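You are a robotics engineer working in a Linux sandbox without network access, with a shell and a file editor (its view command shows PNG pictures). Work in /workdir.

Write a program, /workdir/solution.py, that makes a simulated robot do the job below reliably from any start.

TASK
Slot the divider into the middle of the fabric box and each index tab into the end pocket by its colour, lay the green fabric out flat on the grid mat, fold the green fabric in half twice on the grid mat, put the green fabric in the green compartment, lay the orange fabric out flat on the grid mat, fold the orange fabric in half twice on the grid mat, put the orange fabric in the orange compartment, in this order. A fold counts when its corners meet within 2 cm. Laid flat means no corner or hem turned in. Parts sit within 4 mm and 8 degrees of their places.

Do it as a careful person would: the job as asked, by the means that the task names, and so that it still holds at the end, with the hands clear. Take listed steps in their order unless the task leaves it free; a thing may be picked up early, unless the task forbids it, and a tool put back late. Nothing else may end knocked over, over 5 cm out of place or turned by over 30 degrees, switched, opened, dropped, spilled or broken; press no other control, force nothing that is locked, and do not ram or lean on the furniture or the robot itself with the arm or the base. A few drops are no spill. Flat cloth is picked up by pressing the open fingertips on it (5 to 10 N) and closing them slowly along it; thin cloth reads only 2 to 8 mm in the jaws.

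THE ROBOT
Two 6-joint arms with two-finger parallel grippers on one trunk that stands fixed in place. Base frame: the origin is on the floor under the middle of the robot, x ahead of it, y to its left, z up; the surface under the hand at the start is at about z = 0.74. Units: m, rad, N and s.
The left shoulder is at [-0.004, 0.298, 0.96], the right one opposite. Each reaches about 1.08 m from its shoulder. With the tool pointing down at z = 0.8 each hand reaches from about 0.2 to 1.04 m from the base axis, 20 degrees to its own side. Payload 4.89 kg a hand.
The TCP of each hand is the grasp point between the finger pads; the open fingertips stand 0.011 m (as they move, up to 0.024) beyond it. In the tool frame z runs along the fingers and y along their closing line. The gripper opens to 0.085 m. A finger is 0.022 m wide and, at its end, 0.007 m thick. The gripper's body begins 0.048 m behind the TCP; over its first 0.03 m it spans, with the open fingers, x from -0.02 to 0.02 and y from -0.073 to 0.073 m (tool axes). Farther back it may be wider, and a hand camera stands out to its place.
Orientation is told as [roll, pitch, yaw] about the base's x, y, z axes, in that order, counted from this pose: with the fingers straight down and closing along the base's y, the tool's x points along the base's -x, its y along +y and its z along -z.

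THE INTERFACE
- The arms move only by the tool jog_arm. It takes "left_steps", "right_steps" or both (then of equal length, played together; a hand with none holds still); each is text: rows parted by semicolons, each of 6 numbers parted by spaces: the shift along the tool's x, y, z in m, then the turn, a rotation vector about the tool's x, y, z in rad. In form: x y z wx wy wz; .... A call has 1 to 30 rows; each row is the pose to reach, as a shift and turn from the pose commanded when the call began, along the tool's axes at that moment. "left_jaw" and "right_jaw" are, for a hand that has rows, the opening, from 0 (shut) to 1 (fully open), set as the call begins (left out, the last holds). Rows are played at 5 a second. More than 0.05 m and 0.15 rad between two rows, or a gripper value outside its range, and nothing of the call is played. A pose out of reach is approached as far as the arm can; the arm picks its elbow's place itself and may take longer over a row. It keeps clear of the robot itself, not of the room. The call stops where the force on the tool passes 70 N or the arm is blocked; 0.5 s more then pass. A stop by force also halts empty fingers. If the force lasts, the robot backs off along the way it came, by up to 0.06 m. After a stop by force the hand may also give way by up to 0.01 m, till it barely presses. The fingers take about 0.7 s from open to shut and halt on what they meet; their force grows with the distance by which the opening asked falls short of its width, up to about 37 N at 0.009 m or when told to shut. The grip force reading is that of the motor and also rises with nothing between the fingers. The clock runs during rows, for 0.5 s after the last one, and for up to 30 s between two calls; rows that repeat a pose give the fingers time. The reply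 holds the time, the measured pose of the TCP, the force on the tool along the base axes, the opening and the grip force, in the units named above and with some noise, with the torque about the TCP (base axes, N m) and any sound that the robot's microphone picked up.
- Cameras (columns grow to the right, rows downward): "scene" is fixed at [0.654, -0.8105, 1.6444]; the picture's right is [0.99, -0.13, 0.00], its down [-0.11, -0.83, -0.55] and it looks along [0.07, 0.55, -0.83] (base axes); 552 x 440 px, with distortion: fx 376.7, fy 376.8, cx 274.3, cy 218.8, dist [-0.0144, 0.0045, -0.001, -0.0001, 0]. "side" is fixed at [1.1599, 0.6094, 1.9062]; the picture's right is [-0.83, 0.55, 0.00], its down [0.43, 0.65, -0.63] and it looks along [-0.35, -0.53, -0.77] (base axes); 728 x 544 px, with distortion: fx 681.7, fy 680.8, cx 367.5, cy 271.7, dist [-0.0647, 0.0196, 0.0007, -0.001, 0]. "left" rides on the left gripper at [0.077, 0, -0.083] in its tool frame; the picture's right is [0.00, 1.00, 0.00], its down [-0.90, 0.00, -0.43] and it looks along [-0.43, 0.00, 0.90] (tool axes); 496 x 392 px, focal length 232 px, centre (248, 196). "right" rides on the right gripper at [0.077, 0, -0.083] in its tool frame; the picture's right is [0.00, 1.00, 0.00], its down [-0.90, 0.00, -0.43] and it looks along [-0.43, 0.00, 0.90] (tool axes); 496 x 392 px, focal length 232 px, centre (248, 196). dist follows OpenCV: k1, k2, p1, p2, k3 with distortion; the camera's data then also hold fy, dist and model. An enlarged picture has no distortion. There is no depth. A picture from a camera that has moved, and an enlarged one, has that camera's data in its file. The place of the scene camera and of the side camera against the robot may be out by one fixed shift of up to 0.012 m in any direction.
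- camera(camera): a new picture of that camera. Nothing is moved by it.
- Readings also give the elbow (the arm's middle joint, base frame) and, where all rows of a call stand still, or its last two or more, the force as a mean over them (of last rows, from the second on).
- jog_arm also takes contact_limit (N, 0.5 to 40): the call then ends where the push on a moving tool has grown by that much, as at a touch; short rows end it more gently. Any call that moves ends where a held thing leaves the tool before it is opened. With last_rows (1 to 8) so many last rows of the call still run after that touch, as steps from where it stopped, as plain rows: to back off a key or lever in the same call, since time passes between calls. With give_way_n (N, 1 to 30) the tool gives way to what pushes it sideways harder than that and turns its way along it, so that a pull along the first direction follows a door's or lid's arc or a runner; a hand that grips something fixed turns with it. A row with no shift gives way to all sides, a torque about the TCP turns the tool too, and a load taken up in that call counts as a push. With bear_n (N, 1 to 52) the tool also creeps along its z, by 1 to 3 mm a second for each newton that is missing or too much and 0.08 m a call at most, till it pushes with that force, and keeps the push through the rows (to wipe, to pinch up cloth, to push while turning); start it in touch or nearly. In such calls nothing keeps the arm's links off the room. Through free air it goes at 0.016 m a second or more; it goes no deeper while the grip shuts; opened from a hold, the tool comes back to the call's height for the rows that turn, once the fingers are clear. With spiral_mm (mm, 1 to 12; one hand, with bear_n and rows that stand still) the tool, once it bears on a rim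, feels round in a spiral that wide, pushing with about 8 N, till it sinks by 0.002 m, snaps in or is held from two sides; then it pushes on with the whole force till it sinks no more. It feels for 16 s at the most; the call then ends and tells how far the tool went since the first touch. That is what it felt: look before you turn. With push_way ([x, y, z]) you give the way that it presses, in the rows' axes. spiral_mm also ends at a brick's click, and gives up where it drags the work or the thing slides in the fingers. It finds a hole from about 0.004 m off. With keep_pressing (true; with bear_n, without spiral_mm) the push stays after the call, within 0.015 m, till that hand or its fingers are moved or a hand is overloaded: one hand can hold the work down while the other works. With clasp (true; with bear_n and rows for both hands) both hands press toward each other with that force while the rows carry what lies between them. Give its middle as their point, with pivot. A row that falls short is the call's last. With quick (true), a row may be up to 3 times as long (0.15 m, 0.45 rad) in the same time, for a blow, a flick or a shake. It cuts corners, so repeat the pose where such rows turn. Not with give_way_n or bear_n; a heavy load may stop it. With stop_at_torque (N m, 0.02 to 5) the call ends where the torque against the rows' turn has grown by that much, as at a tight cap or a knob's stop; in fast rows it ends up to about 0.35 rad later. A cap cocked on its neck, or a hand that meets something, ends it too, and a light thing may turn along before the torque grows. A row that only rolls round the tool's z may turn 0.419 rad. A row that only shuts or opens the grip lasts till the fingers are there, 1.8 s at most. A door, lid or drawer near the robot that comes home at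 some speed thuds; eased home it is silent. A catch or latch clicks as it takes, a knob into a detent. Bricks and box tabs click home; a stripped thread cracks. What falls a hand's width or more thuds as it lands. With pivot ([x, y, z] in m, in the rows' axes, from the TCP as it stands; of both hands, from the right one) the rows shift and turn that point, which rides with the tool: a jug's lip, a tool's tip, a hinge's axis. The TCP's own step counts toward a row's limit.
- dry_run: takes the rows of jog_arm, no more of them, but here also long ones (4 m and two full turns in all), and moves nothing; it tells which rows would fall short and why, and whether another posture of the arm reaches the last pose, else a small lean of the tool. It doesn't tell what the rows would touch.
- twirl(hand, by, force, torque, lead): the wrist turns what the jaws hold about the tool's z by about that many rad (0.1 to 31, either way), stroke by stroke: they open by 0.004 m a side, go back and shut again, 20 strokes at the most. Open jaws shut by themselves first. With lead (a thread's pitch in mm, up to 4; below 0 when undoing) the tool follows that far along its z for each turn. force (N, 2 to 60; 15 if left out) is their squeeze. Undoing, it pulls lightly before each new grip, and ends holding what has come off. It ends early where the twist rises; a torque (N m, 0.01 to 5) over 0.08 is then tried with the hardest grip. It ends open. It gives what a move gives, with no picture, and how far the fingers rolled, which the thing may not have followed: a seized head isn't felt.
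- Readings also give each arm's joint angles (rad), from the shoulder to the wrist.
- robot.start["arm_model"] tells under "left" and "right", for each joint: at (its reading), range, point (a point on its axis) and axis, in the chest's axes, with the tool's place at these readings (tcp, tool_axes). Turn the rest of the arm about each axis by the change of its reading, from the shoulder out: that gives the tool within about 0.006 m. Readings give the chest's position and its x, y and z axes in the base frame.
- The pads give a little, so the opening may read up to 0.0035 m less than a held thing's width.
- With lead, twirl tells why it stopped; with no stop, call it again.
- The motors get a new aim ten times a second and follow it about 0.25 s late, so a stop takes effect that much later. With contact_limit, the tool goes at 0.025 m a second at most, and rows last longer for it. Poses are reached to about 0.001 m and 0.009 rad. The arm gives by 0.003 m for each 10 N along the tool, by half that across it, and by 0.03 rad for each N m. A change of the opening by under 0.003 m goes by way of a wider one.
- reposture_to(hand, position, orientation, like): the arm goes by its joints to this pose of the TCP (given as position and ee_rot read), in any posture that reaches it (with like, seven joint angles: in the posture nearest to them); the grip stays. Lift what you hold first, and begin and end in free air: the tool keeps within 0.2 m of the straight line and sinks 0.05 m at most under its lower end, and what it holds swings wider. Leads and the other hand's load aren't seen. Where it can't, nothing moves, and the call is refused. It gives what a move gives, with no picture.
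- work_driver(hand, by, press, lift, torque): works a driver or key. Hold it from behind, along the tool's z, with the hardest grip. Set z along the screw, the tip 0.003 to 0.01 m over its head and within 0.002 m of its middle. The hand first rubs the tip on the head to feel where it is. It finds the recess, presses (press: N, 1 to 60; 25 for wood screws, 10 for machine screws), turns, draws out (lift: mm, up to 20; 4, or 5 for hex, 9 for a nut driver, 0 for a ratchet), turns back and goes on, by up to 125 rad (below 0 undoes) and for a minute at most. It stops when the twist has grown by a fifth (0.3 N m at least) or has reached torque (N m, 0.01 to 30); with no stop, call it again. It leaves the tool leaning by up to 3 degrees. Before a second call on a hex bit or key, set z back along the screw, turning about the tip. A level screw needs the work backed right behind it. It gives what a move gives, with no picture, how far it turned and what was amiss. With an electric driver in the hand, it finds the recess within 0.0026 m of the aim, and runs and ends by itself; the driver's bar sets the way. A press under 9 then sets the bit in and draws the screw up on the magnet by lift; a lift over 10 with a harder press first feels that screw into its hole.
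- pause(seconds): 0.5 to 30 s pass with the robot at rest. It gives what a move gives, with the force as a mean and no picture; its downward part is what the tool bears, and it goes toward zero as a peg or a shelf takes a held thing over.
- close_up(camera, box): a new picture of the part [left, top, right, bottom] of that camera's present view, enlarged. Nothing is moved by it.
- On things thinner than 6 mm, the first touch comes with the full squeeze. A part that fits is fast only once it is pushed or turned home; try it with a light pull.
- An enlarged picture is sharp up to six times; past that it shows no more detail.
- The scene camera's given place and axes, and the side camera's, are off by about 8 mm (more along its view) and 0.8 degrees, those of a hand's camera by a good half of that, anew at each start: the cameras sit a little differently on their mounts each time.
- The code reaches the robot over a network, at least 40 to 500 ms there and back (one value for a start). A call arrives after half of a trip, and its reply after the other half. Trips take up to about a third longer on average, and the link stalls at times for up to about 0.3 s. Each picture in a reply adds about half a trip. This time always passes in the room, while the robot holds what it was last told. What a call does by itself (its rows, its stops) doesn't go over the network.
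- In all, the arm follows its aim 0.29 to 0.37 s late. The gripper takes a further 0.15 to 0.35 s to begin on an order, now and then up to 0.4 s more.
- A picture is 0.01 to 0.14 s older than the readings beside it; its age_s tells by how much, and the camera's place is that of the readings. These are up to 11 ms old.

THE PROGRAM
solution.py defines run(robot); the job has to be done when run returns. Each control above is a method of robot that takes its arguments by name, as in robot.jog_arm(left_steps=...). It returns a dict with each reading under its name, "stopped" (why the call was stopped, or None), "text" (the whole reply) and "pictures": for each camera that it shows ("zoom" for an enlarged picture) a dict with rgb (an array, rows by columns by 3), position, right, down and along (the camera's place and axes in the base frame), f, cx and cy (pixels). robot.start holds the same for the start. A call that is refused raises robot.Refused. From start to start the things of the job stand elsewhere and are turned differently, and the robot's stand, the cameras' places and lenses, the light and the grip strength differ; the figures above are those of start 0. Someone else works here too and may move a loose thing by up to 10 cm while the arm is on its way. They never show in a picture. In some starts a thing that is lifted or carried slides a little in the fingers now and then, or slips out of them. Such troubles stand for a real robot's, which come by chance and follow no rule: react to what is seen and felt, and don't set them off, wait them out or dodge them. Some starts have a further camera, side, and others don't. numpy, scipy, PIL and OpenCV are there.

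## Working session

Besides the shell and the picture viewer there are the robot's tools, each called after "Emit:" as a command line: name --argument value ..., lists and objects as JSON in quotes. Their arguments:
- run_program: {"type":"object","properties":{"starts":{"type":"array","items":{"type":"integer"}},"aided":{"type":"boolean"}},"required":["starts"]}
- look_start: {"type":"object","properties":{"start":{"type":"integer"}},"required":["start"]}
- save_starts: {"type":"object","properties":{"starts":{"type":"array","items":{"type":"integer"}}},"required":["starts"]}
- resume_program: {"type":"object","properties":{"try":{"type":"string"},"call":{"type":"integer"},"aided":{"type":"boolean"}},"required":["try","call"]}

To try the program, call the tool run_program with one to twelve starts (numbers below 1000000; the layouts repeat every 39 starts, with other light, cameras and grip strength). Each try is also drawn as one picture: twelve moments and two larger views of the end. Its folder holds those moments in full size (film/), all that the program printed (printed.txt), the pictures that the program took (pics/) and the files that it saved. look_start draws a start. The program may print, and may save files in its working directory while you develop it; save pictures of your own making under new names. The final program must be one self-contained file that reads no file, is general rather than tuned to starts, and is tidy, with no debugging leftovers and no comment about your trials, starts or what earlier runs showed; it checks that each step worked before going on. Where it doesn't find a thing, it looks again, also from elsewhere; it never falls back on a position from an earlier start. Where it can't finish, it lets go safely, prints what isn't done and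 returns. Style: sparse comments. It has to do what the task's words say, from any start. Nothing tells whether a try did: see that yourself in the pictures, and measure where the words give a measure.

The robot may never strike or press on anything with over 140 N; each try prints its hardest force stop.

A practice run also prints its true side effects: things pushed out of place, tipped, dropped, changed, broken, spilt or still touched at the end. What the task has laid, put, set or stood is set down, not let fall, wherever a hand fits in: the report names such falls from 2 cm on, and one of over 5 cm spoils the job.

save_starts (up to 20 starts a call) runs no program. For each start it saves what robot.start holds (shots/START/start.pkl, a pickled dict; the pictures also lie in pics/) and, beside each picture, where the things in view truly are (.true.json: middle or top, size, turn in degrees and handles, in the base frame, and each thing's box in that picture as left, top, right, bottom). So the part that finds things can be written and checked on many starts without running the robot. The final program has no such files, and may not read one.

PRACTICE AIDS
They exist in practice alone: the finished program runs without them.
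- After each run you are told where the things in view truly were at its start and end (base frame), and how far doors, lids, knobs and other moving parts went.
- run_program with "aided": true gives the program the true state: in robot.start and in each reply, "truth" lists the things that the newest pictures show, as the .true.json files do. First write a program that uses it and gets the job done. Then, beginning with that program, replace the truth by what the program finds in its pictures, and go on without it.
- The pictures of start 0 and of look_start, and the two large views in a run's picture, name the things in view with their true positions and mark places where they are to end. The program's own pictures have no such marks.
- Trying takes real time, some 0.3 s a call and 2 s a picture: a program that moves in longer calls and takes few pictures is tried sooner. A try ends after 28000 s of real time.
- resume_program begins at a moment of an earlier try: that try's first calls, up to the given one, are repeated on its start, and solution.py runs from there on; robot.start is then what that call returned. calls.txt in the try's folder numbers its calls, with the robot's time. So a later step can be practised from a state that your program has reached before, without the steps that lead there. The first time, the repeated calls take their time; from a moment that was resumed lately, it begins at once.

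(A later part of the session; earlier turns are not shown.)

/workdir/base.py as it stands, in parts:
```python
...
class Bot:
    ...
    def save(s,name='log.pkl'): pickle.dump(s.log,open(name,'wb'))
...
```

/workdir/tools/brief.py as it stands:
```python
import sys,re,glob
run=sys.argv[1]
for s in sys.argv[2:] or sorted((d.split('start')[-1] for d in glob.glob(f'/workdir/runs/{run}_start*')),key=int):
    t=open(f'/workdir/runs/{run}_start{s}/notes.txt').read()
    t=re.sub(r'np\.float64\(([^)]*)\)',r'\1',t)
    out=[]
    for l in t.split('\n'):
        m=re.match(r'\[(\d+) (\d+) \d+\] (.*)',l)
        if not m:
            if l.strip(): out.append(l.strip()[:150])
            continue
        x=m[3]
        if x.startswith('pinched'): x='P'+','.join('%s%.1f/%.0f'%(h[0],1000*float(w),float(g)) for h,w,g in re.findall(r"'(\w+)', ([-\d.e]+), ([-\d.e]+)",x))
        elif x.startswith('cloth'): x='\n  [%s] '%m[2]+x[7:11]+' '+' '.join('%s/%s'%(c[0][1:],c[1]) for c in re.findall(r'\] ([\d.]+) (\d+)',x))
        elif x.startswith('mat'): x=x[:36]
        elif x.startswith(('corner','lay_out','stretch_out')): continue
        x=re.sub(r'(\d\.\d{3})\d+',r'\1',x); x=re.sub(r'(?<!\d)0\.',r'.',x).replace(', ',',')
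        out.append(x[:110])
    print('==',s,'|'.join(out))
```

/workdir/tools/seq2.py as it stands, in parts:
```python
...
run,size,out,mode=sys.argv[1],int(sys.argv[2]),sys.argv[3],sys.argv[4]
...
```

Emit:
run_program --starts '[0,1,2,3,4,5,6,7,8,9,10,11]' --aided true

```text
start 0: the program ran to its end; ended at 371 s after 164 calls; force stops 0; side effects: none; picture: runs/017_start0/film.png
truly, at the start (base frame, m): divider middle [0.939, -0.334, 0.779], turned -118.0 degrees; green index tab middle [0.877, -0.357, 0.774], turned -118.0 degrees; orange index tab middle [0.924, -0.269, 0.774], turned -118.0 degrees; green fabric middle [0.62, -0.487, 0.755]; grid mat top [0.725, -0.226, 0.74], turned -99.0 degrees; green compartment top [0.719, 0.069, 0.746], turned -99.0 degrees; orange fabric middle [0.807, -0.548, 0.756]; orange compartment top [0.891, 0.042, 0.746], turned -99.0 degrees; fabric box middle [0.805, 0.055, 0.765], turned -99.0 degrees
truly, at the end (base frame, m): divider middle [0.939, -0.334, 0.779], turned -118.0 degrees; green index tab middle [0.877, -0.357, 0.774], turned -118.0 degrees; orange index tab middle [0.924, -0.269, 0.774], turned -118.0 degrees; green fabric middle [0.662, -0.21, 0.744]; grid mat top [0.725, -0.226, 0.74], turned -99.0 degrees; green compartment top [0.719, 0.069, 0.746], turned -99.0 degrees; orange fabric middle [0.807, -0.548, 0.756]; orange compartment top [0.891, 0.042, 0.746], turned -99.0 degrees; hat bobble middle [0.576, 0.332, 0.749], turned -99.0 degrees; doll bodice middle [0.655, 0.319, 0.758], turned -119.0 degrees; divider block middle [0.92, -0.323, 0.75], turned -118.0 degrees; doll hat middle [0.743, 0.3, 0.748], turned -99.0 degrees; fabric box middle [0.805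, 0.055, 0.765], turned -99.0 degrees; doll shoe middle [0.596, 0.419, 0.747], turned -129.0 degrees; striped doll stocking middle [0.677, 0.397, 0.758], turned -99.0 degrees

start 1: the program ran to its end; ended at 359 s after 188 calls; force stops 0; side effects: none; picture: runs/017_start1/film.png
truly, at the start (base frame, m): divider middle [0.97, -0.267, 0.779], turned -123.0 degrees; green index tab middle [0.906, -0.285, 0.774], turned -123.0 degrees; orange index tab middle [0.96, -0.201, 0.774], turned -123.0 degrees; green fabric middle [0.62, -0.487, 0.755]; grid mat top [0.725, -0.226, 0.74], turned -99.0 degrees; green compartment top [0.719, 0.069, 0.746], turned -99.0 degrees; orange fabric middle [0.807, -0.548, 0.756]; orange compartment top [0.891, 0.042, 0.746], turned -99.0 degrees; fabric box middle [0.805, 0.055, 0.765], turned -99.0 degrees; doll bodice middle [0.655, 0.319, 0.758], turned -119.0 degrees; hat bobble middle [0.576, 0.332, 0.749], turned -99.0 degrees; doll hat middle [0.743, 0.3, 0.748], turned -99.0 degrees
truly, at the end (base frame, m): divider middle [0.97, -0.267, 0.779], turned -123.0 degrees; green index tab middle [0.906, -0.285, 0.774], turned -123.0 degrees; orange index tab middle [0.96, -0.201, 0.774], turned -123.0 degrees; green fabric middle [0.62, -0.487, 0.755]; grid mat top [0.725, -0.226, 0.74], turned -99.0 degrees; green compartment top [0.719, 0.069, 0.746], turned -99.0 degrees; orange fabric middle [0.719, -0.22, 0.742]; orange compartment top [0.891, 0.042, 0.746], turned -99.0 degrees; hat bobble middle [0.576, 0.332, 0.749], turned -99.0 degrees; doll bodice middle [0.655, 0.319, 0.758], turned -119.0 degrees; doll hat middle [0.743, 0.3, 0.748], turned -99.0 degrees; fabric box middle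 [0.805, 0.055, 0.765], turned -99.0 degrees; doll shoe middle [0.596, 0.419, 0.747], turned -129.0 degrees; divider block middle [0.951, -0.255, 0.75], turned -123.0 degrees; striped doll stocking middle [0.677, 0.397, 0.758], turned -99.0 degrees

start 2: the program ran to its end; ended at 332 s after 162 calls; force stops 0; side effects: none; picture: runs/017_start2/film.png
truly, at the start (base frame, m): divider middle [1.008, -0.23, 0.779], turned -125.0 degrees; green index tab middle [0.943, -0.245, 0.774], turned -125.0 degrees; orange index tab middle [1.001, -0.164, 0.774], turned -125.0 degrees; green fabric middle [0.621, -0.487, 0.755]; grid mat top [0.725, -0.226, 0.74], turned -99.0 degrees; green compartment top [0.719, 0.069, 0.746], turned -99.0 degrees; orange fabric middle [0.807, -0.548, 0.756]; orange compartment top [0.891, 0.042, 0.746], turned -99.0 degrees; fabric box middle [0.805, 0.055, 0.765], turned -99.0 degrees; yellow doll t-shirt middle [0.694, -0.855, 0.761]; doll bodice middle [0.655, 0.319, 0.758], turned -119.0 degrees
truly, at the end (base frame, m): divider middle [1.008, -0.23, 0.779], turned -125.0 degrees; green index tab middle [0.943, -0.246, 0.774], turned -125.0 degrees; orange index tab middle [1.001, -0.164, 0.774], turned -125.0 degrees; green fabric middle [0.715, -0.224, 0.742]; grid mat top [0.725, -0.226, 0.74], turned -99.0 degrees; green compartment top [0.719, 0.069, 0.746], turned -99.0 degrees; orange fabric middle [0.807, -0.548, 0.756]; orange compartment top [0.891, 0.042, 0.746], turned -99.0 degrees; hat bobble middle [0.576, 0.332, 0.749], turned -99.0 degrees; doll bodice middle [0.655, 0.319, 0.758], turned -119.0 degrees; doll hat middle [0.743, 0.3, 0.748], turned -99.0 degrees; fabric box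 middle [0.805, 0.055, 0.765], turned -99.0 degrees; doll shoe middle [0.596, 0.419, 0.747], turned -129.0 degrees; striped doll stocking middle [0.677, 0.397, 0.758], turned -99.0 degrees

start 3: the program ran to its end; ended at 365 s after 189 calls; force stops 0; side effects: none; picture: runs/017_start3/film.png
truly, at the start (base frame, m): divider middle [1.013, -0.217, 0.779], turned -123.0 degrees; green index tab middle [0.949, -0.235, 0.774], turned -123.0 degrees; orange index tab middle [1.003, -0.151, 0.774], turned -123.0 degrees; green fabric middle [0.621, -0.487, 0.755]; grid mat top [0.725, -0.226, 0.74], turned -99.0 degrees; green compartment top [0.719, 0.069, 0.746], turned -99.0 degrees; orange fabric middle [0.807, -0.548, 0.756]; orange compartment top [0.891, 0.042, 0.746], turned -99.0 degrees; fabric box middle [0.805, 0.055, 0.765], turned -99.0 degrees; doll bodice middle [0.655, 0.319, 0.758], turned -119.0 degrees; doll hat middle [0.743, 0.3, 0.748], turned -99.0 degrees; hat bobble middle [0.576, 0.332, 0.749], turned -99.0 degrees; striped doll stocking middle [0.677, 0.397, 0.758], turned -99.0 degrees; doll flounce middle [0.761, 0.383, 0.747], turned -99.0 degrees; doll shoe middle [0.596, 0.419, 0.747], turned -129.0 degrees
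truly, at the end (base frame, m): divider middle [1.013, -0.217, 0.779], turned -123.0 degrees; green index tab middle [0.949, -0.235, 0.774], turned -123.0 degrees; orange index tab middle [1.003, -0.151, 0.774], turned -123.0 degrees; green fabric middle [0.621, -0.487, 0.755]; grid mat top [0.725, -0.226, 0.74], turned -99.0 degrees; green compartment top [0.719, 0.069, 0.746], turned -99.0 degrees; orange fabric middle [0.695, -0.241, 0.744]; orange compartment top [0.891, 0.042, 0.746], turned -99.0 degrees; hat bobble middle [0.576, 0.332, 0.749], turned -99.0 degrees; doll bodice middle [0.655, 0.319, 0.758], turned -119.0 degrees; doll hat middle [0.743, 0.3, 0.748], turned -99.0 degrees; fabric box middle [0.805, 0.055, 0.765], turned -99.0 degrees; doll shoe middle [0.596, 0.419, 0.747], turned -129.0 degrees; striped doll stocking middle [0.677, 0.397, 0.758], turned -99.0 degrees

start 4: the program ran to its end; ended at 349 s after 137 calls; force stops 0; side effects: none; picture: runs/017_start4/film.png
truly, at the start (base frame, m): divider middle [0.938, -0.302, 0.779], turned -98.0 degrees; green index tab middle [0.887, -0.345, 0.774], turned -98.0 degrees; orange index tab middle [0.901, -0.246, 0.774], turned -98.0 degrees; green fabric middle [0.621, -0.487, 0.755]; grid mat top [0.725, -0.226, 0.74], turned -99.0 degrees; green compartment top [0.719, 0.069, 0.746], turned -99.0 degrees; orange fabric middle [0.807, -0.548, 0.756]; orange compartment top [0.891, 0.042, 0.746], turned -99.0 degrees; fabric box middle [0.805, 0.055, 0.765], turned -99.0 degrees; doll bodice middle [0.655, 0.319, 0.758], turned -119.0 degrees; hat bobble middle [0.576, 0.332, 0.749], turned -99.0 degrees; doll hat middle [0.743, 0.3, 0.748], turned -99.0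 degrees
truly, at the end (base frame, m): divider middle [0.938, -0.302, 0.779], turned -98.0 degrees; green index tab middle [0.886, -0.345, 0.774], turned -98.0 degrees; orange index tab middle [0.9, -0.246, 0.774], turned -98.0 degrees; green fabric middle [0.703, -0.225, 0.744]; grid mat top [0.725, -0.226, 0.74], turned -99.0 degrees; green compartment top [0.719, 0.069, 0.746], turned -99.0 degrees; orange fabric middle [0.807, -0.548, 0.756]; orange compartment top [0.891, 0.042, 0.746], turned -99.0 degrees; hat bobble middle [0.576, 0.332, 0.749], turned -99.0 degrees; doll bodice middle [0.655, 0.319, 0.758], turned -119.0 degrees; divider block middle [0.916, -0.299, 0.75], turned -98.0 degrees; doll hat middle [0.743, 0.3, 0.748], turned -99.0 degrees; fabric box middle [0.805, 0.055, 0.765], turned -99.0 degrees; doll shoe middle [0.596, 0.419, 0.747], turned -129.0 degrees; striped doll stocking middle [0.677, 0.397, 0.758], turned -99.0 degrees

start 5: the program ran to its end; ended at 339 s after 163 calls; force stops 0; side effects: none; picture: runs/017_start5/film.png
truly, at the start (base frame, m): divider middle [0.961, -0.268, 0.779], turned -131.0 degrees; green index tab middle [0.895, -0.277, 0.774], turned -131.0 degrees; orange index tab middle [0.961, -0.201, 0.774], turned -131.0 degrees; green fabric middle [0.621, -0.487, 0.755]; grid mat top [0.725, -0.226, 0.74], turned -99.0 degrees; green compartment top [0.719, 0.069, 0.746], turned -99.0 degrees; orange fabric middle [0.807, -0.548, 0.756]; orange compartment top [0.891, 0.042, 0.746], turned -99.0 degrees; fabric box middle [0.805, 0.055, 0.765], turned -99.0 degrees
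truly, at the end (base frame, m): divider middle [0.961, -0.268, 0.779], turned -131.0 degrees; green index tab middle [0.895, -0.277, 0.774], turned -131.0 degrees; orange index tab middle [0.961, -0.201, 0.774], turned -131.0 degrees; green fabric middle [0.612, -0.492, 0.754]; grid mat top [0.725, -0.226, 0.74], turned -99.0 degrees; green compartment top [0.719, 0.069, 0.746], turned -99.0 degrees; orange fabric middle [0.637, -0.214, 0.746]; orange compartment top [0.891, 0.042, 0.746], turned -99.0 degrees; hat bobble middle [0.576, 0.332, 0.749], turned -99.0 degrees; doll bodice middle [0.655, 0.319, 0.758], turned -119.0 degrees; doll hat middle [0.743, 0.3, 0.748], turned -99.0 degrees; fabric box middle [0.805, 0.055, 0.765], turned -99.0 degrees; doll shoe middle [0.596, 0.419, 0.747], turned -129.0 degrees; divider block middle [0.945, -0.254, 0.75], turned -131.0 degrees; striped doll stocking middle [0.677, 0.397, 0.758], turned -99.0 degrees

start 6: the program ran to its end; ended at 362 s after 177 calls; force stops 0; side effects: none; picture: runs/017_start6/film.png
truly, at the start (base frame, m): divider middle [0.964, -0.304, 0.779], turned -101.0 degrees; green index tab middle [0.912, -0.344, 0.774], turned -101.0 degrees; orange index tab middle [0.93, -0.246, 0.774], turned -101.0 degrees; green fabric middle [0.621, -0.487, 0.755]; grid mat top [0.725, -0.226, 0.74], turned -99.0 degrees; green compartment top [0.719, 0.069, 0.746], turned -99.0 degrees; orange fabric middle [0.807, -0.548, 0.756]; orange compartment top [0.891, 0.042, 0.746], turned -99.0 degrees; fabric box middle [0.805, 0.055, 0.765], turned -99.0 degrees
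truly, at the end (base frame, m): divider middle [0.964, -0.304, 0.779], turned -101.0 degrees; green index tab middle [0.912, -0.345, 0.774], turned -101.0 degrees; orange index tab middle [0.931, -0.246, 0.774], turned -101.0 degrees; green fabric middle [0.684, -0.223, 0.743]; grid mat top [0.725, -0.226, 0.74], turned -99.0 degrees; green compartment top [0.719, 0.069, 0.746], turned -99.0 degrees; orange fabric middle [0.807, -0.548, 0.756]; orange compartment top [0.891, 0.042, 0.746], turned -99.0 degrees; hat bobble middle [0.576, 0.332, 0.749], turned -99.0 degrees; doll bodice middle [0.655, 0.319, 0.758], turned -119.0 degrees; doll hat middle [0.743, 0.3, 0.748], turned -99.0 degrees; fabric box middle [0.805, 0.055, 0.765], turned -99.0 degrees; doll shoe middle [0.596, 0.419, 0.747], turned -129.0 degrees; divider block middle [0.942, -0.299, 0.75], turned -101.0 degrees; striped doll stocking middle [0.677, 0.397, 0.758], turned -99.0 degrees

start 7: the program ran to its end; ended at 340 s after 151 calls; force stops 0; side effects: none; picture: runs/017_start7/film.png
truly, at the start (base frame, m): divider middle [0.964, -0.301, 0.779], turned -93.0 degrees; green index tab middle [0.918, -0.349, 0.774], turned -93.0 degrees; orange index tab middle [0.922, -0.249, 0.774], turned -93.0 degrees; green fabric middle [0.621, -0.487, 0.755]; grid mat top [0.725, -0.226, 0.74], turned -99.0 degrees; green compartment top [0.719, 0.069, 0.746], turned -99.0 degrees; orange fabric middle [0.807, -0.548, 0.756]; orange compartment top [0.891, 0.042, 0.746], turned -99.0 degrees; fabric box middle [0.805, 0.055, 0.765], turned -99.0 degrees; doll bodice middle [0.655, 0.319, 0.758], turned -119.0 degrees; hat bobble middle [0.576, 0.332, 0.749], turned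 -99.0 degrees
truly, at the end (base frame, m): divider middle [0.964, -0.301, 0.779], turned -93.0 degrees; green index tab middle [0.918, -0.349, 0.774], turned -93.0 degrees; orange index tab middle [0.921, -0.249, 0.774], turned -93.0 degrees; green fabric middle [0.621, -0.487, 0.755]; grid mat top [0.725, -0.226, 0.74], turned -99.0 degrees; green compartment top [0.719, 0.069, 0.746], turned -99.0 degrees; orange fabric middle [0.689, -0.228, 0.744]; orange compartment top [0.891, 0.042, 0.746], turned -99.0 degrees; hat bobble middle [0.576, 0.332, 0.749], turned -99.0 degrees; doll bodice middle [0.655, 0.319, 0.758], turned -119.0 degrees; doll hat middle [0.743, 0.3, 0.748], turned -99.0 degrees; fabric box middle [0.805, 0.055, 0.765], turned -99.0 degrees; doll shoe middle [0.596, 0.419, 0.747], turned -129.0 degrees; striped doll stocking middle [0.677, 0.397, 0.758], turned -99.0 degrees; divider block middle [0.942, -0.3, 0.75], turned -93.0 degrees

start 8: the program ran to its end; ended at 272 s after 119 calls; force stops 0; side effects: none; picture: runs/017_start8/film.png
truly, at the start (base frame, m): divider middle [0.99, -0.238, 0.779], turned -91.0 degrees; green index tab middle [0.946, -0.287, 0.774], turned -91.0 degrees; orange index tab middle [0.947, -0.187, 0.774], turned -91.0 degrees; green fabric middle [0.621, -0.487, 0.755]; grid mat top [0.725, -0.226, 0.74], turned -99.0 degrees; green compartment top [0.719, 0.069, 0.746], turned -99.0 degrees; orange fabric middle [0.807, -0.548, 0.756]; orange compartment top [0.891, 0.042, 0.746], turned -99.0 degrees; fabric box middle [0.805, 0.055, 0.765], turned -99.0 degrees; doll bodice middle [0.655, 0.319, 0.758], turned -119.0 degrees; doll hat middle [0.743, 0.3, 0.748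], turned -99.0 degrees; hat bobble middle [0.576, 0.332, 0.749], turned -99.0 degrees; striped doll stocking middle [0.677, 0.397, 0.758], turned -99.0 degrees
truly, at the end (base frame, m): divider middle [0.99, -0.238, 0.779], turned -91.0 degrees; green index tab middle [0.944, -0.287, 0.774], turned -91.0 degrees; orange index tab middle [0.947, -0.187, 0.774], turned -91.0 degrees; green fabric middle [0.716, 0.077, 0.754]; grid mat top [0.725, -0.226, 0.74], turned -99.0 degrees; green compartment top [0.719, 0.069, 0.746], turned -99.0 degrees; orange fabric middle [0.807, -0.548, 0.756]; orange compartment top [0.891, 0.042, 0.746], turned -99.0 degrees; fabric box middle [0.805, 0.055, 0.765], turned -99.0 degrees; doll hat middle [0.743, 0.3, 0.748], turned -99.0 degrees; doll bodice middle [0.655, 0.319, 0.758], turned -119.0 degrees; hat bobble middle [0.576, 0.332, 0.749], turned -99.0 degrees; doll flounce middle [0.761, 0.383, 0.747], turned -99.0 degrees; striped doll stocking middle [0.677, 0.397, 0.758], turned -99.0 degrees; doll shoe middle [0.596, 0.419, 0.747], turned -129.0 degrees

start 9: the program ran to its end; ended at 362 s after 168 calls; force stops 0; side effects: none; picture: runs/017_start9/film.png
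truly, at the start (base frame, m): divider middle [0.961, -0.227, 0.779], turned -111.0 degrees; green index tab middle [0.902, -0.258, 0.774], turned -111.0 degrees; orange index tab middle [0.938, -0.165, 0.774], turned -111.0 degrees; green fabric middle [0.621, -0.487, 0.755]; grid mat top [0.725, -0.226, 0.74], turned -99.0 degrees; green compartment top [0.719, 0.069, 0.746], turned -99.0 degrees; orange fabric middle [0.807, -0.548, 0.756]; orange compartment top [0.891, 0.042, 0.746], turned -99.0 degrees; fabric box middle [0.805, 0.055, 0.765], turned -99.0 degrees; doll bodice middle [0.655, 0.319, 0.758], turned -119.0 degrees; doll hat middle [0.743, 0.3, 0.748], turned -99.0 degrees; hat bobble middle [0.576, 0.332, 0.749], turned -99.0 degrees; striped doll stocking middle [0.677, 0.397, 0.758], turned -99.0 degrees; doll flounce middle [0.761, 0.383, 0.747], turned -99.0 degrees; doll shoe middle [0.596, 0.419, 0.747], turned -129.0 degrees
truly, at the end (base frame, m): divider middle [0.961, -0.227, 0.779], turned -111.0 degrees; green index tab middle [0.901, -0.258, 0.774], turned -111.0 degrees; orange index tab middle [0.938, -0.165, 0.774], turned -111.0 degrees; green fabric middle [0.62, -0.487, 0.755]; grid mat top [0.725, -0.226, 0.74], turned -99.0 degrees; green compartment top [0.719, 0.069, 0.746], turned -99.0 degrees; orange fabric middle [0.698, -0.267, 0.744]; orange compartment top [0.891, 0.042, 0.746], turned -99.0 degrees; hat bobble middle [0.576, 0.332, 0.749], turned -99.0 degrees; doll bodice middle [0.655, 0.319, 0.758], turned -119.0 degrees; doll hat middle [0.743, 0.3, 0.748], turned -99.0 degrees; fabric box middle [0.805, 0.055, 0.765], turned -99.0 degrees; divider block middle [0.941, -0.219, 0.75], turned -111.0 degrees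; doll shoe middle [0.596, 0.419, 0.747], turned -129.0 degrees; striped doll stocking middle [0.677, 0.397, 0.758], turned -99.0 degrees

start 10: the program ran to its end; ended at 336 s after 168 calls; force stops 0; side effects: none; picture: runs/017_start10/film.png
truly, at the start (base frame, m): divider middle [0.974, -0.216, 0.779], turned -102.0 degrees; green index tab middle [0.921, -0.256, 0.774], turned -102.0 degrees; orange index tab middle [0.941, -0.158, 0.774], turned -102.0 degrees; green fabric middle [0.62, -0.487, 0.755]; grid mat top [0.725, -0.226, 0.74], turned -99.0 degrees; green compartment top [0.719, 0.069, 0.746], turned -99.0 degrees; orange fabric middle [0.807, -0.548, 0.756]; orange compartment top [0.891, 0.042, 0.746], turned -99.0 degrees; doll head middle [0.611, 0.523, 0.756], turned -69.0 degrees; doll shoe middle [0.596, 0.419, 0.747], turned -129.0 degrees; hat bobble middle [0.576, 0.332, 0.749], turned -99.0 degrees; doll shoe middle [0.629, 0.628, 0.747], turned -74.0 degrees; striped doll stocking middle [0.677, 0.397, 0.758], turned -99.0 degrees; doll bodice middle [0.655, 0.319, 0.758], turned -119.0 degrees; doll plinth middle [0.735, 0.504, 0.783], turned -99.0 degrees; striped doll stocking middle [0.713, 0.624, 0.758], turned -99.0 degrees
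truly, at the end (base frame, m): divider middle [0.974, -0.216, 0.779], turned -102.0 degrees; green index tab middle [0.919, -0.256, 0.774], turned -102.0 degrees; orange index tab middle [0.942, -0.159, 0.774], turned -102.0 degrees; green fabric middle [0.714, -0.223, 0.742]; grid mat top [0.725, -0.226, 0.74], turned -99.0 degrees; green compartment top [0.719, 0.069, 0.746], turned -99.0 degrees; orange fabric middle [0.807, -0.548, 0.756]; orange compartment top [0.891, 0.042, 0.746], turned -99.0 degrees; hat bobble middle [0.576, 0.332, 0.749], turned -99.0 degrees; doll bodice middle [0.655, 0.319, 0.758], turned -119.0 degrees; doll hat middle [0.743, 0.3, 0.748], turned -99.0 degrees; fabric box middle [0.805, 0.055, 0.765], turned -99.0 degrees; doll shoe middle [0.596, 0.419, 0.747], turned -129.0 degrees; striped doll stocking middle [0.677, 0.397, 0.758], turned -99.0 degrees; divider block middle [0.953, -0.212, 0.75], turned -102.0 degrees

start 11: the program ran to its end; ended at 367 s after 174 calls; force stops 0; side effects: none; picture: runs/017_start11/film.png
truly, at the start (base frame, m): divider middle [0.984, -0.234, 0.779], turned -124.0 degrees; green index tab middle [0.92, -0.252, 0.774], turned -124.0 degrees; orange index tab middle [0.976, -0.168, 0.774], turned -124.0 degrees; green fabric middle [0.62, -0.487, 0.755]; grid mat top [0.725, -0.226, 0.74], turned -99.0 degrees; green compartment top [0.719, 0.069, 0.746], turned -99.0 degrees; orange fabric middle [0.807, -0.548, 0.756]; orange compartment top [0.891, 0.042, 0.746], turned -99.0 degrees; fabric box middle [0.805, 0.055, 0.765], turned -99.0 degrees; doll bodice middle [0.655, 0.319, 0.758], turned -119.0 degrees; hat bobble middle [0.576, 0.332, 0.749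], turned -99.0 degrees; doll hat middle [0.743, 0.3, 0.748], turned -99.0 degrees
truly, at the end (base frame, m): divider middle [0.984, -0.234, 0.779], turned -124.0 degrees; green index tab middle [0.92, -0.252, 0.774], turned -124.0 degrees; orange index tab middle [0.976, -0.168, 0.774], turned -124.0 degrees; green fabric middle [0.619, -0.485, 0.754]; grid mat top [0.725, -0.226, 0.74], turned -99.0 degrees; green compartment top [0.719, 0.069, 0.746], turned -99.0 degrees; orange fabric middle [0.682, -0.211, 0.744]; orange compartment top [0.891, 0.042, 0.746], turned -99.0 degrees; hat bobble middle [0.576, 0.332, 0.749], turned -99.0 degrees; doll bodice middle [0.655, 0.319, 0.758], turned -119.0 degrees; doll hat middle [0.743, 0.3, 0.748], turned -99.0 degrees; fabric box middle [0.805, 0.055, 0.765], turned -99.0 degrees; doll shoe middle [0.596, 0.419, 0.747], turned -129.0 degrees; striped doll stocking middle [0.677, 0.397, 0.758], turned -99.0 degrees; divider block middle [0.966, -0.222, 0.75], turned -124.0 degrees
```

```bash
cd /workdir; python3 tools/brief.py 017 | sed -E 's/closed [^|]*\|//g; s/\|taut [^|]*\|draw/|draw/; s/\[ ?-?\.[0-9 ]+ +-?\.[0-9 ]*\]//g; s/ n[0-9]+//; s/\/[0-9.]+ / /' | grep -v -E "^(File|Trace|raise|try:|cloth=|\^|Trouble|sol)" | cut -c1-175
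```

```text
== 0 
  [24] .015 .91/0|pair 1.01  -1.0 t.4 e.52 d.21|Pl1.6/37,r1.5/37|taut .157 .037 2.2|draw .05|
  [76] .046 .92 .84/1 .38/5 .29/2|misfit [121.   3.  22.  17.] |pair 2.67/2.67 hem 1.0 t.2 C.72 C1.01|Pl1.6/37,r1.5/37|taut .187 .018 1.9|draw .015|
  [129] .055 .93 .93/0 .79/3 .49/0|misfit [ 25. -10.   9.  13.] |pair 2.86/2.86 hem -1.0 t.0 C.92 C.97|Pl1.7/37,r1.7/36|taut .203 .017 1.4|draw .05|
  [177] .051 .90 .88/1 .76/1|misfit [67. -1.  8. 15.] |pair 2.85/2.85 hem -1.0 t.0 C.89 C.99|Pl2.0/37,r1.8/35|taut .207 .018 1.0|draw .05|
  [225] .051 .92 .86/0 .82/0|misfit [72. -2. 14. 16.] |pair 2.86/2.86 hem -1.0 t.0 C.88 C.98|Pl2.2/36,r1.8/37|taut .210 .019 1.9|draw .05|
  [271] .051 .89 .87/0 .84/0|misfit [64. -3. 18. 15.] |pair 2.89/2.89 hem -1.0 t.0 C.92 C.98|Pl2.1/36,r1.6/37|taut .212 .023 1.2|draw .05|
  [318] .051 .92 .92/0 .90/0|misfit [58. -1. 23. 16.] |pair 2.91/2.91 hem -1.0 t.0 C.91 C.99|Pl2.8/4,r1.8/37|taut .213 .019 .6|draw .05|
  [370] .044 .91 .75/0 .69/0|Traceback (most recent call last):|File "solution.py", line 1284, in run|try: chain(robot)|~~~~~^^^^^^^|File "solution.py", line 1276, in chain|cl
== 1 
  [20] .018 .49/0|hang  .76 True|Pr.2/31|the pinch missed the orange fabric|
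  [40] .018 .53/0|hang  .75 True|Pr1.5/33|draw .05|
  [78] .029 .95 .24/0|pair 1.57/1.57 hem 1.0 t.4 C1.01 d.25|Pl3.1/4,r1.9/38|taut .102 .003 4.0|draw .03|
  [119] .047 .86 .84/3 .61/18|misfit [76.  7. 24. 17.] |pair 2.61/2.61 hem -1.0 t.2 C.94 C.82|Pl1.4/38,r.0/38|the pinch missed the orange fabric|
  [147] .047 .90 .85/0 .72/0|misfit [56.  2. 35. 17.] |pair 2.53/2.53 hem -1.0 t.0 C.82 C.81|Pl1.5/38,r1.5/38|taut .219 .035 1.0|draw .05|
  [188] .056 .95 .94/3 .83/7 .68/7|misfit [34. -1.  9. 13.] |pair 2.95/2.95 hem -1.0 t.2 C.97 C1.01|Pl1.6/38,r1.6/38|taut .194 .017 1.5|draw .05|
  [232] .054 .96 .95/1 .92/0 .43/2|misfit [25.  3. 31. 14.] |pair 3.02/3.02 hem -1.0 t.0 C1.03 C.99|Pl1.5/38,r1.5/38|taut .218 .026 1.4|draw .05|
  [273] .056 .96 .93/0 .93/1|misfit [18. -. 37.  9.] |pair 2.99/2.99 hem -1.0 t.0 C.98 C.99|Pl1.8/38,r1.6/37|taut .221 .022 2.5|draw .05|
  [314] .056 .94 .93/0 .90/2|misfit [18. -2. 36. 11.] |pair 2.96/2.96 hem -1.0 t.0 C1.02 C.95|Pl1.8/38,r2.1/7|taut .215 .023 .9|draw .05|
  [359] .056 .96 .96/1 .95/0|misfit [19. -1. 38.  9.] |Traceback (most recent call last):|File "solution.py", line 1284, in run|try: chain(robot)|~~~~~^^^^^^^|File "solution.p
== 2 
  [18] .015 .90 .64/2 .42/0|pair 1.20/1.20  -1.0 t.4 e.52 C.38|Pl1.6/29,r2.5/29|taut .150 .026 1.7|draw .05|
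  [64] .034 .90 .64/7|pair 2.38/2.38 hem 1.0 t.2 d.61 C.98|Pl1.6/28,r2.1/29|taut .144 .008 2.0|taut .143 .010 1.8|no draw|
  [108] .052 .94 .92/0 .63/0 .60/0|misfit [ 40. -11.  13.  30.] |pair 2.95/2.95 hem -1.0 t.0 C.96 C1.01|Pl1.5/29,r1.8/11|taut .216 .029 1.6|draw .05|
  [155] .058 .94 .90/2 .89/3 .71/0|misfit [15. -3. 11. 10.] |pair 2.95/2.95 hem -1.0 t.0 C.95 C1.00|Pl2.3/8,r1.7/26|taut .214 .025 2.1|draw .05|
  [201] .053 .89 .86/1 .85/5 .78/0|misfit [51. -7.  9. 30.] |pair 2.73/2.73 hem -1.0 t.0 C.83 C.94|Pl1.3/29,r2.2/29|taut .207 .025 2.4|draw .05|
  [247] .053 .91 .84/4 .79/0 .46/1|misfit [53. -4.  9. 17.] |pair 2.63/2.63 hem 1.0 t.2 C.92 C.75|Pl1.6/29,r1.6/28|taut .187 .016 1.7|draw .015|
  [290] .052 .94 .89/0 .68/0 .58/0|misfit [ 35. -10.  10.  10.] |pair 2.89/2.89 hem -1.0 t.0 C.97 C.98|Pl1.7/28,r1.6/28|taut .213 .032 2.3|draw .05|
  [332] .058 .94 .91/3 .88/0 .81/0|misfit [14. -3.  4.  8.] |Traceback (most recent call last):|File "solution.py", line 1284, in run|try: chain(robot)|~~~~~^^^^^^^|File "solu
== 3 
  [19] .018 .60/3|hang  .81 True|Pr.0/21|the pinch missed the orange fabric|
  [39] .018 .68/0|hang  .85 True|Pr.9/0|draw .05|
  [83] .018 .41/1|hang  .75 True|Pr8.7/8|draw .05|
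  [122] .027 .79 .14/4|pair 1.67/1.67  1.0 t.0 C.82 C.42|Pl1.5/31,r1.7/31|taut .243 .025 1.8|draw .015|
  [161] .047 .92 .75/0|misfit [60. -4. 43. 13.] |pair 2.25/2.43 hem -1.0 t.2 e.50 C1.00|Pl1.5/30,r1.5/31|taut .151 .004 1.9|draw .05|
  [203] .052 .93 .82/4 .78/0|misfit [54. -4. 12. 12.] |pair 2.39/2.60 hem -1.0 t.4 d.56 C1.00|Pl1.4/31,r1.7/30|taut .151 .010 1.9|draw .05|
  [244] .055 .89 .86/9 .78/1 .37/0|misfit [21. -5.  8. 12.] |pair 2.80/2.80 hem 1.0 t.0 C.90 C.97|Pl1.7/31,r1.8/30|taut .194 .014 1.7|taut .195 .008 1.3|no draw|
  [283] .048 .94 .88/0 .39/0 .29/0|misfit [60. -5. 11. 15.] |pair 2.63/2.63 hem 1.0 t.0 C.65 C1.00|Pl2.4/5,r1.6/31|taut .219 .019 1.9|taut .221 .004 2.4|no draw|
  [326] .052 .94 .89/3 .85/3 .74/0|misfit [49. -1.  8. 11.] |pair 2.78/2.78 hem 1.0 t.0 C.94 C.87|Pl2.0/31,r2.0/28|taut .213 .024 1.2|taut .214 .006 1.4|no draw|
  [364] .047 .85 .84/0 .78/0 .66/0|misfit [72. -2. 13. 21.] |Traceback (most recent call last):|File "solution.py", line 1284, in run|try: chain(robot)|~~~~~^^^^^^^|File "solu
== 4 
  [24] .015 .88/0|pair 1.04  -1.0 t.4 e.52 d.23|Pl1.9/8,r2.3/5|taut .146 .026 2.2|draw .05|
  [78] .037 .92 .40/0 .23/5|pair 2.42/2.42 hem 1.0 t.2 d.64 C.97|Pl2.1/8,r2.3/9|taut .148 .015 1.3|taut .148 .009 2.3|no draw|
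  [131] .051 .91 .90/0 .66/6 .57/2|misfit [42. -8. 10. 16.] |pair 2.95/2.95 hem -1.0 t.0 C1.00 C.99|Pl2.3/22,r1.5/22|taut .207 .027 1.4|draw .05|
  [186] .057 .95 .90/0 .86/2 .77/1|misfit [19. -5.  4. 10.] |pair 2.97/2.97 hem -1.0 t.0 C.99 C.98|Pl1.8/2,r1.6/22|taut .215 .023 .7|draw .05|
  [241] .049 .88 .87/2 .79/5 .72/0|misfit [88. -1.  9. 14.] |pair 2.65/2.65 hem -1.0 t.0 C.72 C.95|Pl1.8/22,r2.2/4|taut .208 .019 1.4|the green fabric is not in the fingers|
  [297] .040 .69 .61/4 .32/18|pair 2.11/2.11 hem 1.0 t.0 C.67 C.69|Pl1.3/22,r2.0/22|taut .199 .010 1.7|taut .199 .013 1.9|no draw|
  [348] .049 .93 .89/0 .78/1 .61/8|misfit [58. -9.  7. 17.] |Traceback (most recent call last):|File "solution.py", line 1284, in run|try: chain(robot)|~~~~~^^^^^^^|File "solu
== 5 
  [18] .018 .60/3|hang  .77 True|Pr.1/30|the pinch missed the orange fabric|
  [40] .017 .48/2|hang  .60 True|Pr1.8/4|draw .05|
  [81] .027 .75 .33/0 .29/0|pair 1.86/1.88  -1.0 t.2 C.86 C.57|Pl1.7/38,r7.0/21|taut .235 .020 1.8|draw .05|
  [122] .031 .78 .60/7|pair 2.01/2.01  -1.0 t.2 C.82 C.90|Pl1.8/38,r1.4/38|taut .268 .029 2.2|draw .05|
  [165] .025 .75 .56/3|pair 1.83/1.83  -1.0 t.2 C.89 d.61|Pl2.0/10,r2.2/38|taut .184 .015 1.4|draw .05|
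  [207] .021 .49 .42/2|pair 1.59/1.59  1.0 t.0 C.73 e.46|Pl1.4/35,r2.4/9|taut .202 .010 1.0|draw .05|
  [251] .025 .58 .48/1|pair 1.80/1.80  -1.0 t.2 C.72 C.63|Pl1.9/14,r1.9/7|taut .266 .034 2.4|draw .05|
  [296] .025 .47/2|hang  .73 True|Pr1.8/38|draw .05|
  [339] .026 .45/2|Traceback (most recent call last):|File "solution.py", line 1284, in run|try: chain(robot)|~~~~~^^^^^^^|File "solution.py", line 1276, in chain|cloth=f.spre
== 6 
  [20] .016 .89 .70/3|pair 1.26/1.26  -1.0 t.4 e.54 C.43|Pl1.5/38,r1.9/41|taut .170 .042 1.5|draw .05|
  [62] .042 .93 .91/0 .63/4 .59/2|pair 2.64/2.64 hem 1.0 t.0 C.82 C.96|Pl1.8/7,r1.5/41|taut .199 .015 1.9|draw .05|
  [110] .055 .94 .91/1 .91/1 .46/0|misfit [28. -5.  9.  9.] |pair 2.98/2.98 hem -1.0 t.2 C.99 C1.00|Pl1.6/41,r1.4/41|taut .198 .017 1.9|draw .05|
  [153] .055 .90 .87/2 .85/1 .72/0|misfit [29. -3.  9. 15.] |pair 2.89/2.89 hem -1.0 t.0 C.97 C.92|Pl1.8/41,r1.6/41|taut .227 .039 1.8|draw .05|
  [201] .054 .92 .92/2 .81/3 .70/0|misfit [30. -5. 11. 11.] |pair 2.82/2.82 hem -1.0 t.0 C.91 C.92|Pl1.6/41,r1.7/41|taut .210 .024 1.5|draw .05|
  [242] .052 .92 .91/1 .69/0 .54/1|misfit [41. -6. 10. 12.] |pair 2.55/2.55 hem 1.0 t.0 C.97 C.64|Pl1.6/41,r1.4/41|taut .199 .010 1.6|taut .200 .004 2.8|no draw|
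  [283] .042 .92 .81/0 .67/0 .49/0|pair 2.36/2.36 hem -1.0 t.0 C.64 C.88|OFF left .006 .005 stopped in row 2 (right hand): the held thing left the tool; the commanded pose is 
  [315] .042 .83 .77/2 .70/0 .50/0|pair 2.52/2.52 hem -1.0 t.0 C.73 C.95|Pl1.7/41,r1.7/40|taut .213 .020 -.1|draw .05|
  [362] .047 .93 .89/1 .76/0 .67/0|misfit [69. -6. 18. 17.] |Traceback (most recent call last):|File "solution.py", line 1284, in run|try: chain(robot)|~~~~~^^^^^^^|File "solu
== 7 
  [21] .018 .57/0|hang  .99 False|Pr1.7/32|draw .05|
  [60] .022 .53 .44/2|pair 1.45/1.45  -1.0 t.2 C.76 C.33|Pl1.9/9,r2.7/5|taut .216 .037 1.2|draw .05|
  [108] .017 .63/0|pair 1.49 hem -1.0 t.2 d.41 d.22|Pl1.5/32,r3.0/8|taut .165 .017 1.0|draw .05|
  [157] .017 .30/1|pair 1.58  1.0 t.0 C.68 d.61|Pl1.8/32,r2.0/32|taut .205 .069 1.9|draw .015|
  [203] .030 .31/0|pair 1.31 hem -1.0 t.4 e.51 d.30|Pl2.5/8,r2.1/10|taut .094 .005 2.4|draw .05|
  [251] .054 .96 .84/0 .76/1|misfit [ 18. -11.  22.  11.] |pair 2.83/2.83 hem 1.0 t.0 C1.02 C.88|Pl2.0/4,r1.6/32|taut .198 .016 .9|taut .198 .009 1.8|no draw|
  [297] .048 .90 .87/0 .81/0|misfit [47. -6. 18. 12.] |pair 2.64/2.64 hem 1.0 t.0 C.87 C.96|Pl1.5/32,r1.7/30|taut .188 .011 1.0|taut .188 .007 1.6|no draw|
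  [340] .049 .93 .92/0 .84/0|misfit [54. -7. 20. 11.] |Traceback (most recent call last):|File "solution.py", line 1284, in run|try: chain(robot)|~~~~~^^^^^^^|File "solution.p
== 8 
  [22] .015 .88 .75/4|pair 1.31/1.31  -1.0 t.4 e.54 C.48|Pl1.7/34,r1.8/34|taut .176 .050 2.2|draw .05|
  [73] .044 .93 .93/1 .63/4|pair 2.27/2.27 hem 1.0 t.2 d.65 C.98|Pl1.8/33,r2.1/5|taut .132 .016 .1|taut .133 .005 1.6|no draw|
  [121] .046 .93 .77/2 .68/7|misfit [ 61. -15.  11.  17.] |pair 2.60/2.60 hem -1.0 t.2 C1.00 C.84|Pl1.6/7,r1.6/29|taut .174 .011 1.3|draw .05|
  [170] .058 .93 .92/1 .92/0 .53/4|misfit [12. -7.  6.  9.] FLAT|Pl2.0/6,r1.7/34|fold [ 5.  .  7. 11.] True|Pl2.3/34,r1.4/34|fold [ 5. 25. 25. 26.] False|Pl1.8/34|DONE
== 9 
  [20] .017 .58/2|hang  .95 False|Pr2.1/32|draw .05|
  [62] .019 .52 .38/2|pair 1.16/1.19  -1.0 t.2 e.40 C.40|Pl2.7/14,r1.7/32|taut .208 .026 .7|draw .05|
  [108] .017 .57 .23/1|pair 1.21/1.25 hem 1.0 t.0 C.45 d.18|Pl2.1/32,r1.4/32|taut .236 .030 1.9|draw .03|
  [155] .027 .52/1|pair 1.77 hem -1.0 t.2 C.78 d.61|Pl1.8/32,r1.9/3|taut .132 .012 .7|draw .05|
  [198] .031 .53/0|pair 1.78 hem -1.0 t.2 d.59 d.48|Pl2.0/32,r1.8/32|taut .116 .004 .7|draw .05|
  [236] .027 .51 .21/16|pair 1.56/1.56 hem -1.0 t.0 C.30 d.52|Pl2.4/32,r2.1/32|taut .143 .017 1.1|draw .05|
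  [277] .027 .33/2|hang  .64 True|Pr2.1/9|draw .05|
  [320] .020 .47 .31/2|pair 1.24/1.24  -1.0 t.4 C.47 d.53|Pl1.1/32,r1.6/32|taut .164 .049 1.8|draw .05|
  [362] .047 .96 .78/6 .74/1|misfit [92.  6. 17. 13.] |Traceback (most recent call last):|File "solution.py", line 1284, in run|try: chain(robot)|~~~~~^^^^^^^|File "solution.p
== 10 
  [18] .016 .91 .80/3 .55/0|pair 1.28/1.28  -1.0 t.4 e.52 C.47|Pl1.6/38,r1.9/38|taut .158 .031 2.1|draw .05|
  [63] .034 .93 .88/0 .81/4 .17/13|pair 2.78/2.78 hem 1.0 t.2 C.91 C.94|OFF left .005 .004 stopped in row 2 (left hand): the held thing left the tool; the commanded pose is no
  [94] .036 .94 .89/1 .85/2 .29/15|pair 2.90/2.90 hem 1.0 t.2 C.95 C.99|Pl1.6/37,r1.4/38|taut .186 .013 2.1|draw .015|
  [138] .054 .94 .85/2 .73/1 .57/3|misfit [ 26. -10.  11.  11.] |pair 2.93/2.93 hem -1.0 t.0 C.97 C1.00|Pl2.1/5,r2.1/6|taut .207 .026 1.1|draw .05|
  [184] .050 .87 .83/2 .77/0 .68/4|misfit [48. -8.  6. 17.] |pair 2.79/2.79 hem 1.0 t.0 C.87 C.96|Pl1.6/34,r1.5/38|taut .195 .007 1.4|taut .196 .008 1.7|no draw|
  [223] .049 .89 .89/0 .87/0 .82/4|misfit [72. -6.  9. 17.] |pair 2.78/2.78 hem 1.0 t.0 C.87 C.93|OFF left .003 .003 stopped in row 2 (right hand): the held thing left the too
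  [252] .051 .90 .82/4 .64/0 .62/0|misfit [51. -6.  9. 16.] |pair 2.68/2.68 hem -1.0 t.0 C.93 C.88|Pl2.2/4,r1.6/37|taut .193 .006 2.5|draw .05|
  [295] .057 .93 .91/0 .90/0 .85/0|misfit [19. -5.  7.  9.] |pair 2.99/2.99 hem -1.0 t.0 C.99 C1.01|Pl1.7/38,r1.5/38|taut .215 .029 2.5|draw .05|
  [336] .057 .92 .92/0 .89/1 .83/0|misfit [15. -4.  5.  9.] |Traceback (most recent call last):|File "solution.py", line 1284, in run|try: chain(robot)|~~~~~^^^^^^^|File "solu
== 11 
  [19] .017 .64/2|hang  .99 False|Pr2.2/7|draw .05|
  [60] .021 .41 .15/4|pair 1.13/1.13  1.0 t.0 e.41 e.30|Pl1.5/39,r1.5/39|taut .244 .030 2.5|draw .05|
  [102] .021 .73 .51/3|pair 2.25/2.25 hem -1.0 t.0 C.80 d.61|Pl1.9/38,r1.6/39|taut .178 .023 .3|draw .05|
  [146] .042 .96 .90/0 .61/1|pair 2.75/2.75 hem 1.0 t.0 C.94 C1.00|Pl1.7/39,r1.8/39|taut .210 .016 1.4|taut .211 .008 1.9|no draw|
  [185] .049 .93 .85/8 .84/2|misfit [45. -8. 22. 15.] |pair 2.88/2.88 hem 1.0 t.0 C1.01 C.91|Pl8.3/17,r1.5/38|taut .205 .012 1.9|taut .205 .005 1.4|no draw|
  [227] .046 .80 .79/3 .76/0|misfit [62. -7. 19. 30.] |pair 2.68/2.68 hem 1.0 t.0 C.89 C.93|Pl8.4/36,r1.9/39|taut .198 .010 1.4|taut .197 .008 1.7|no draw|
  [270] .046 .82 .74/1 .60/1|misfit [64. -4. 17. 19.] |pair 2.50/2.50 hem 1.0 t.2 C.84 C.82|Pl1.6/38,r2.1/15|taut .186 .042 1.1|draw .03|
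  [320] .050 .92 .81/3 .60/3 .35/0|misfit [ 39. -15.   7.  19.] |pair 2.60/2.60 hem -1.0 t.0 C.79 C.89|Pl1.6/39,r1.7/38|taut .210 .037 1.5|draw .05|
  [367] .053 .96 .87/2 .78/2 .51/12|misfit [40. -6.  8. 17.] |Traceback (most recent call last):|File "solution.py", line 1284, in run|try: chain(robot)|~~~~~^^^^^^^|File "sol
```

```bash
cd /workdir && python3 tools/seq2.py 017 235 view/a.png p 0 1 2 3 4 5 6 7 8 9 10 11; python3 -c "
from PIL import Image
im=Image.open('view/a.png'); print(im.size); h=im.size[1]//249//2*249
im.crop((0,0,im.size[0],h)).save('view/b.png'); im.crop((0,h,im.size[0],im.size[1])).save('view/c.png')"
```

```text
(1880, 4731)
```

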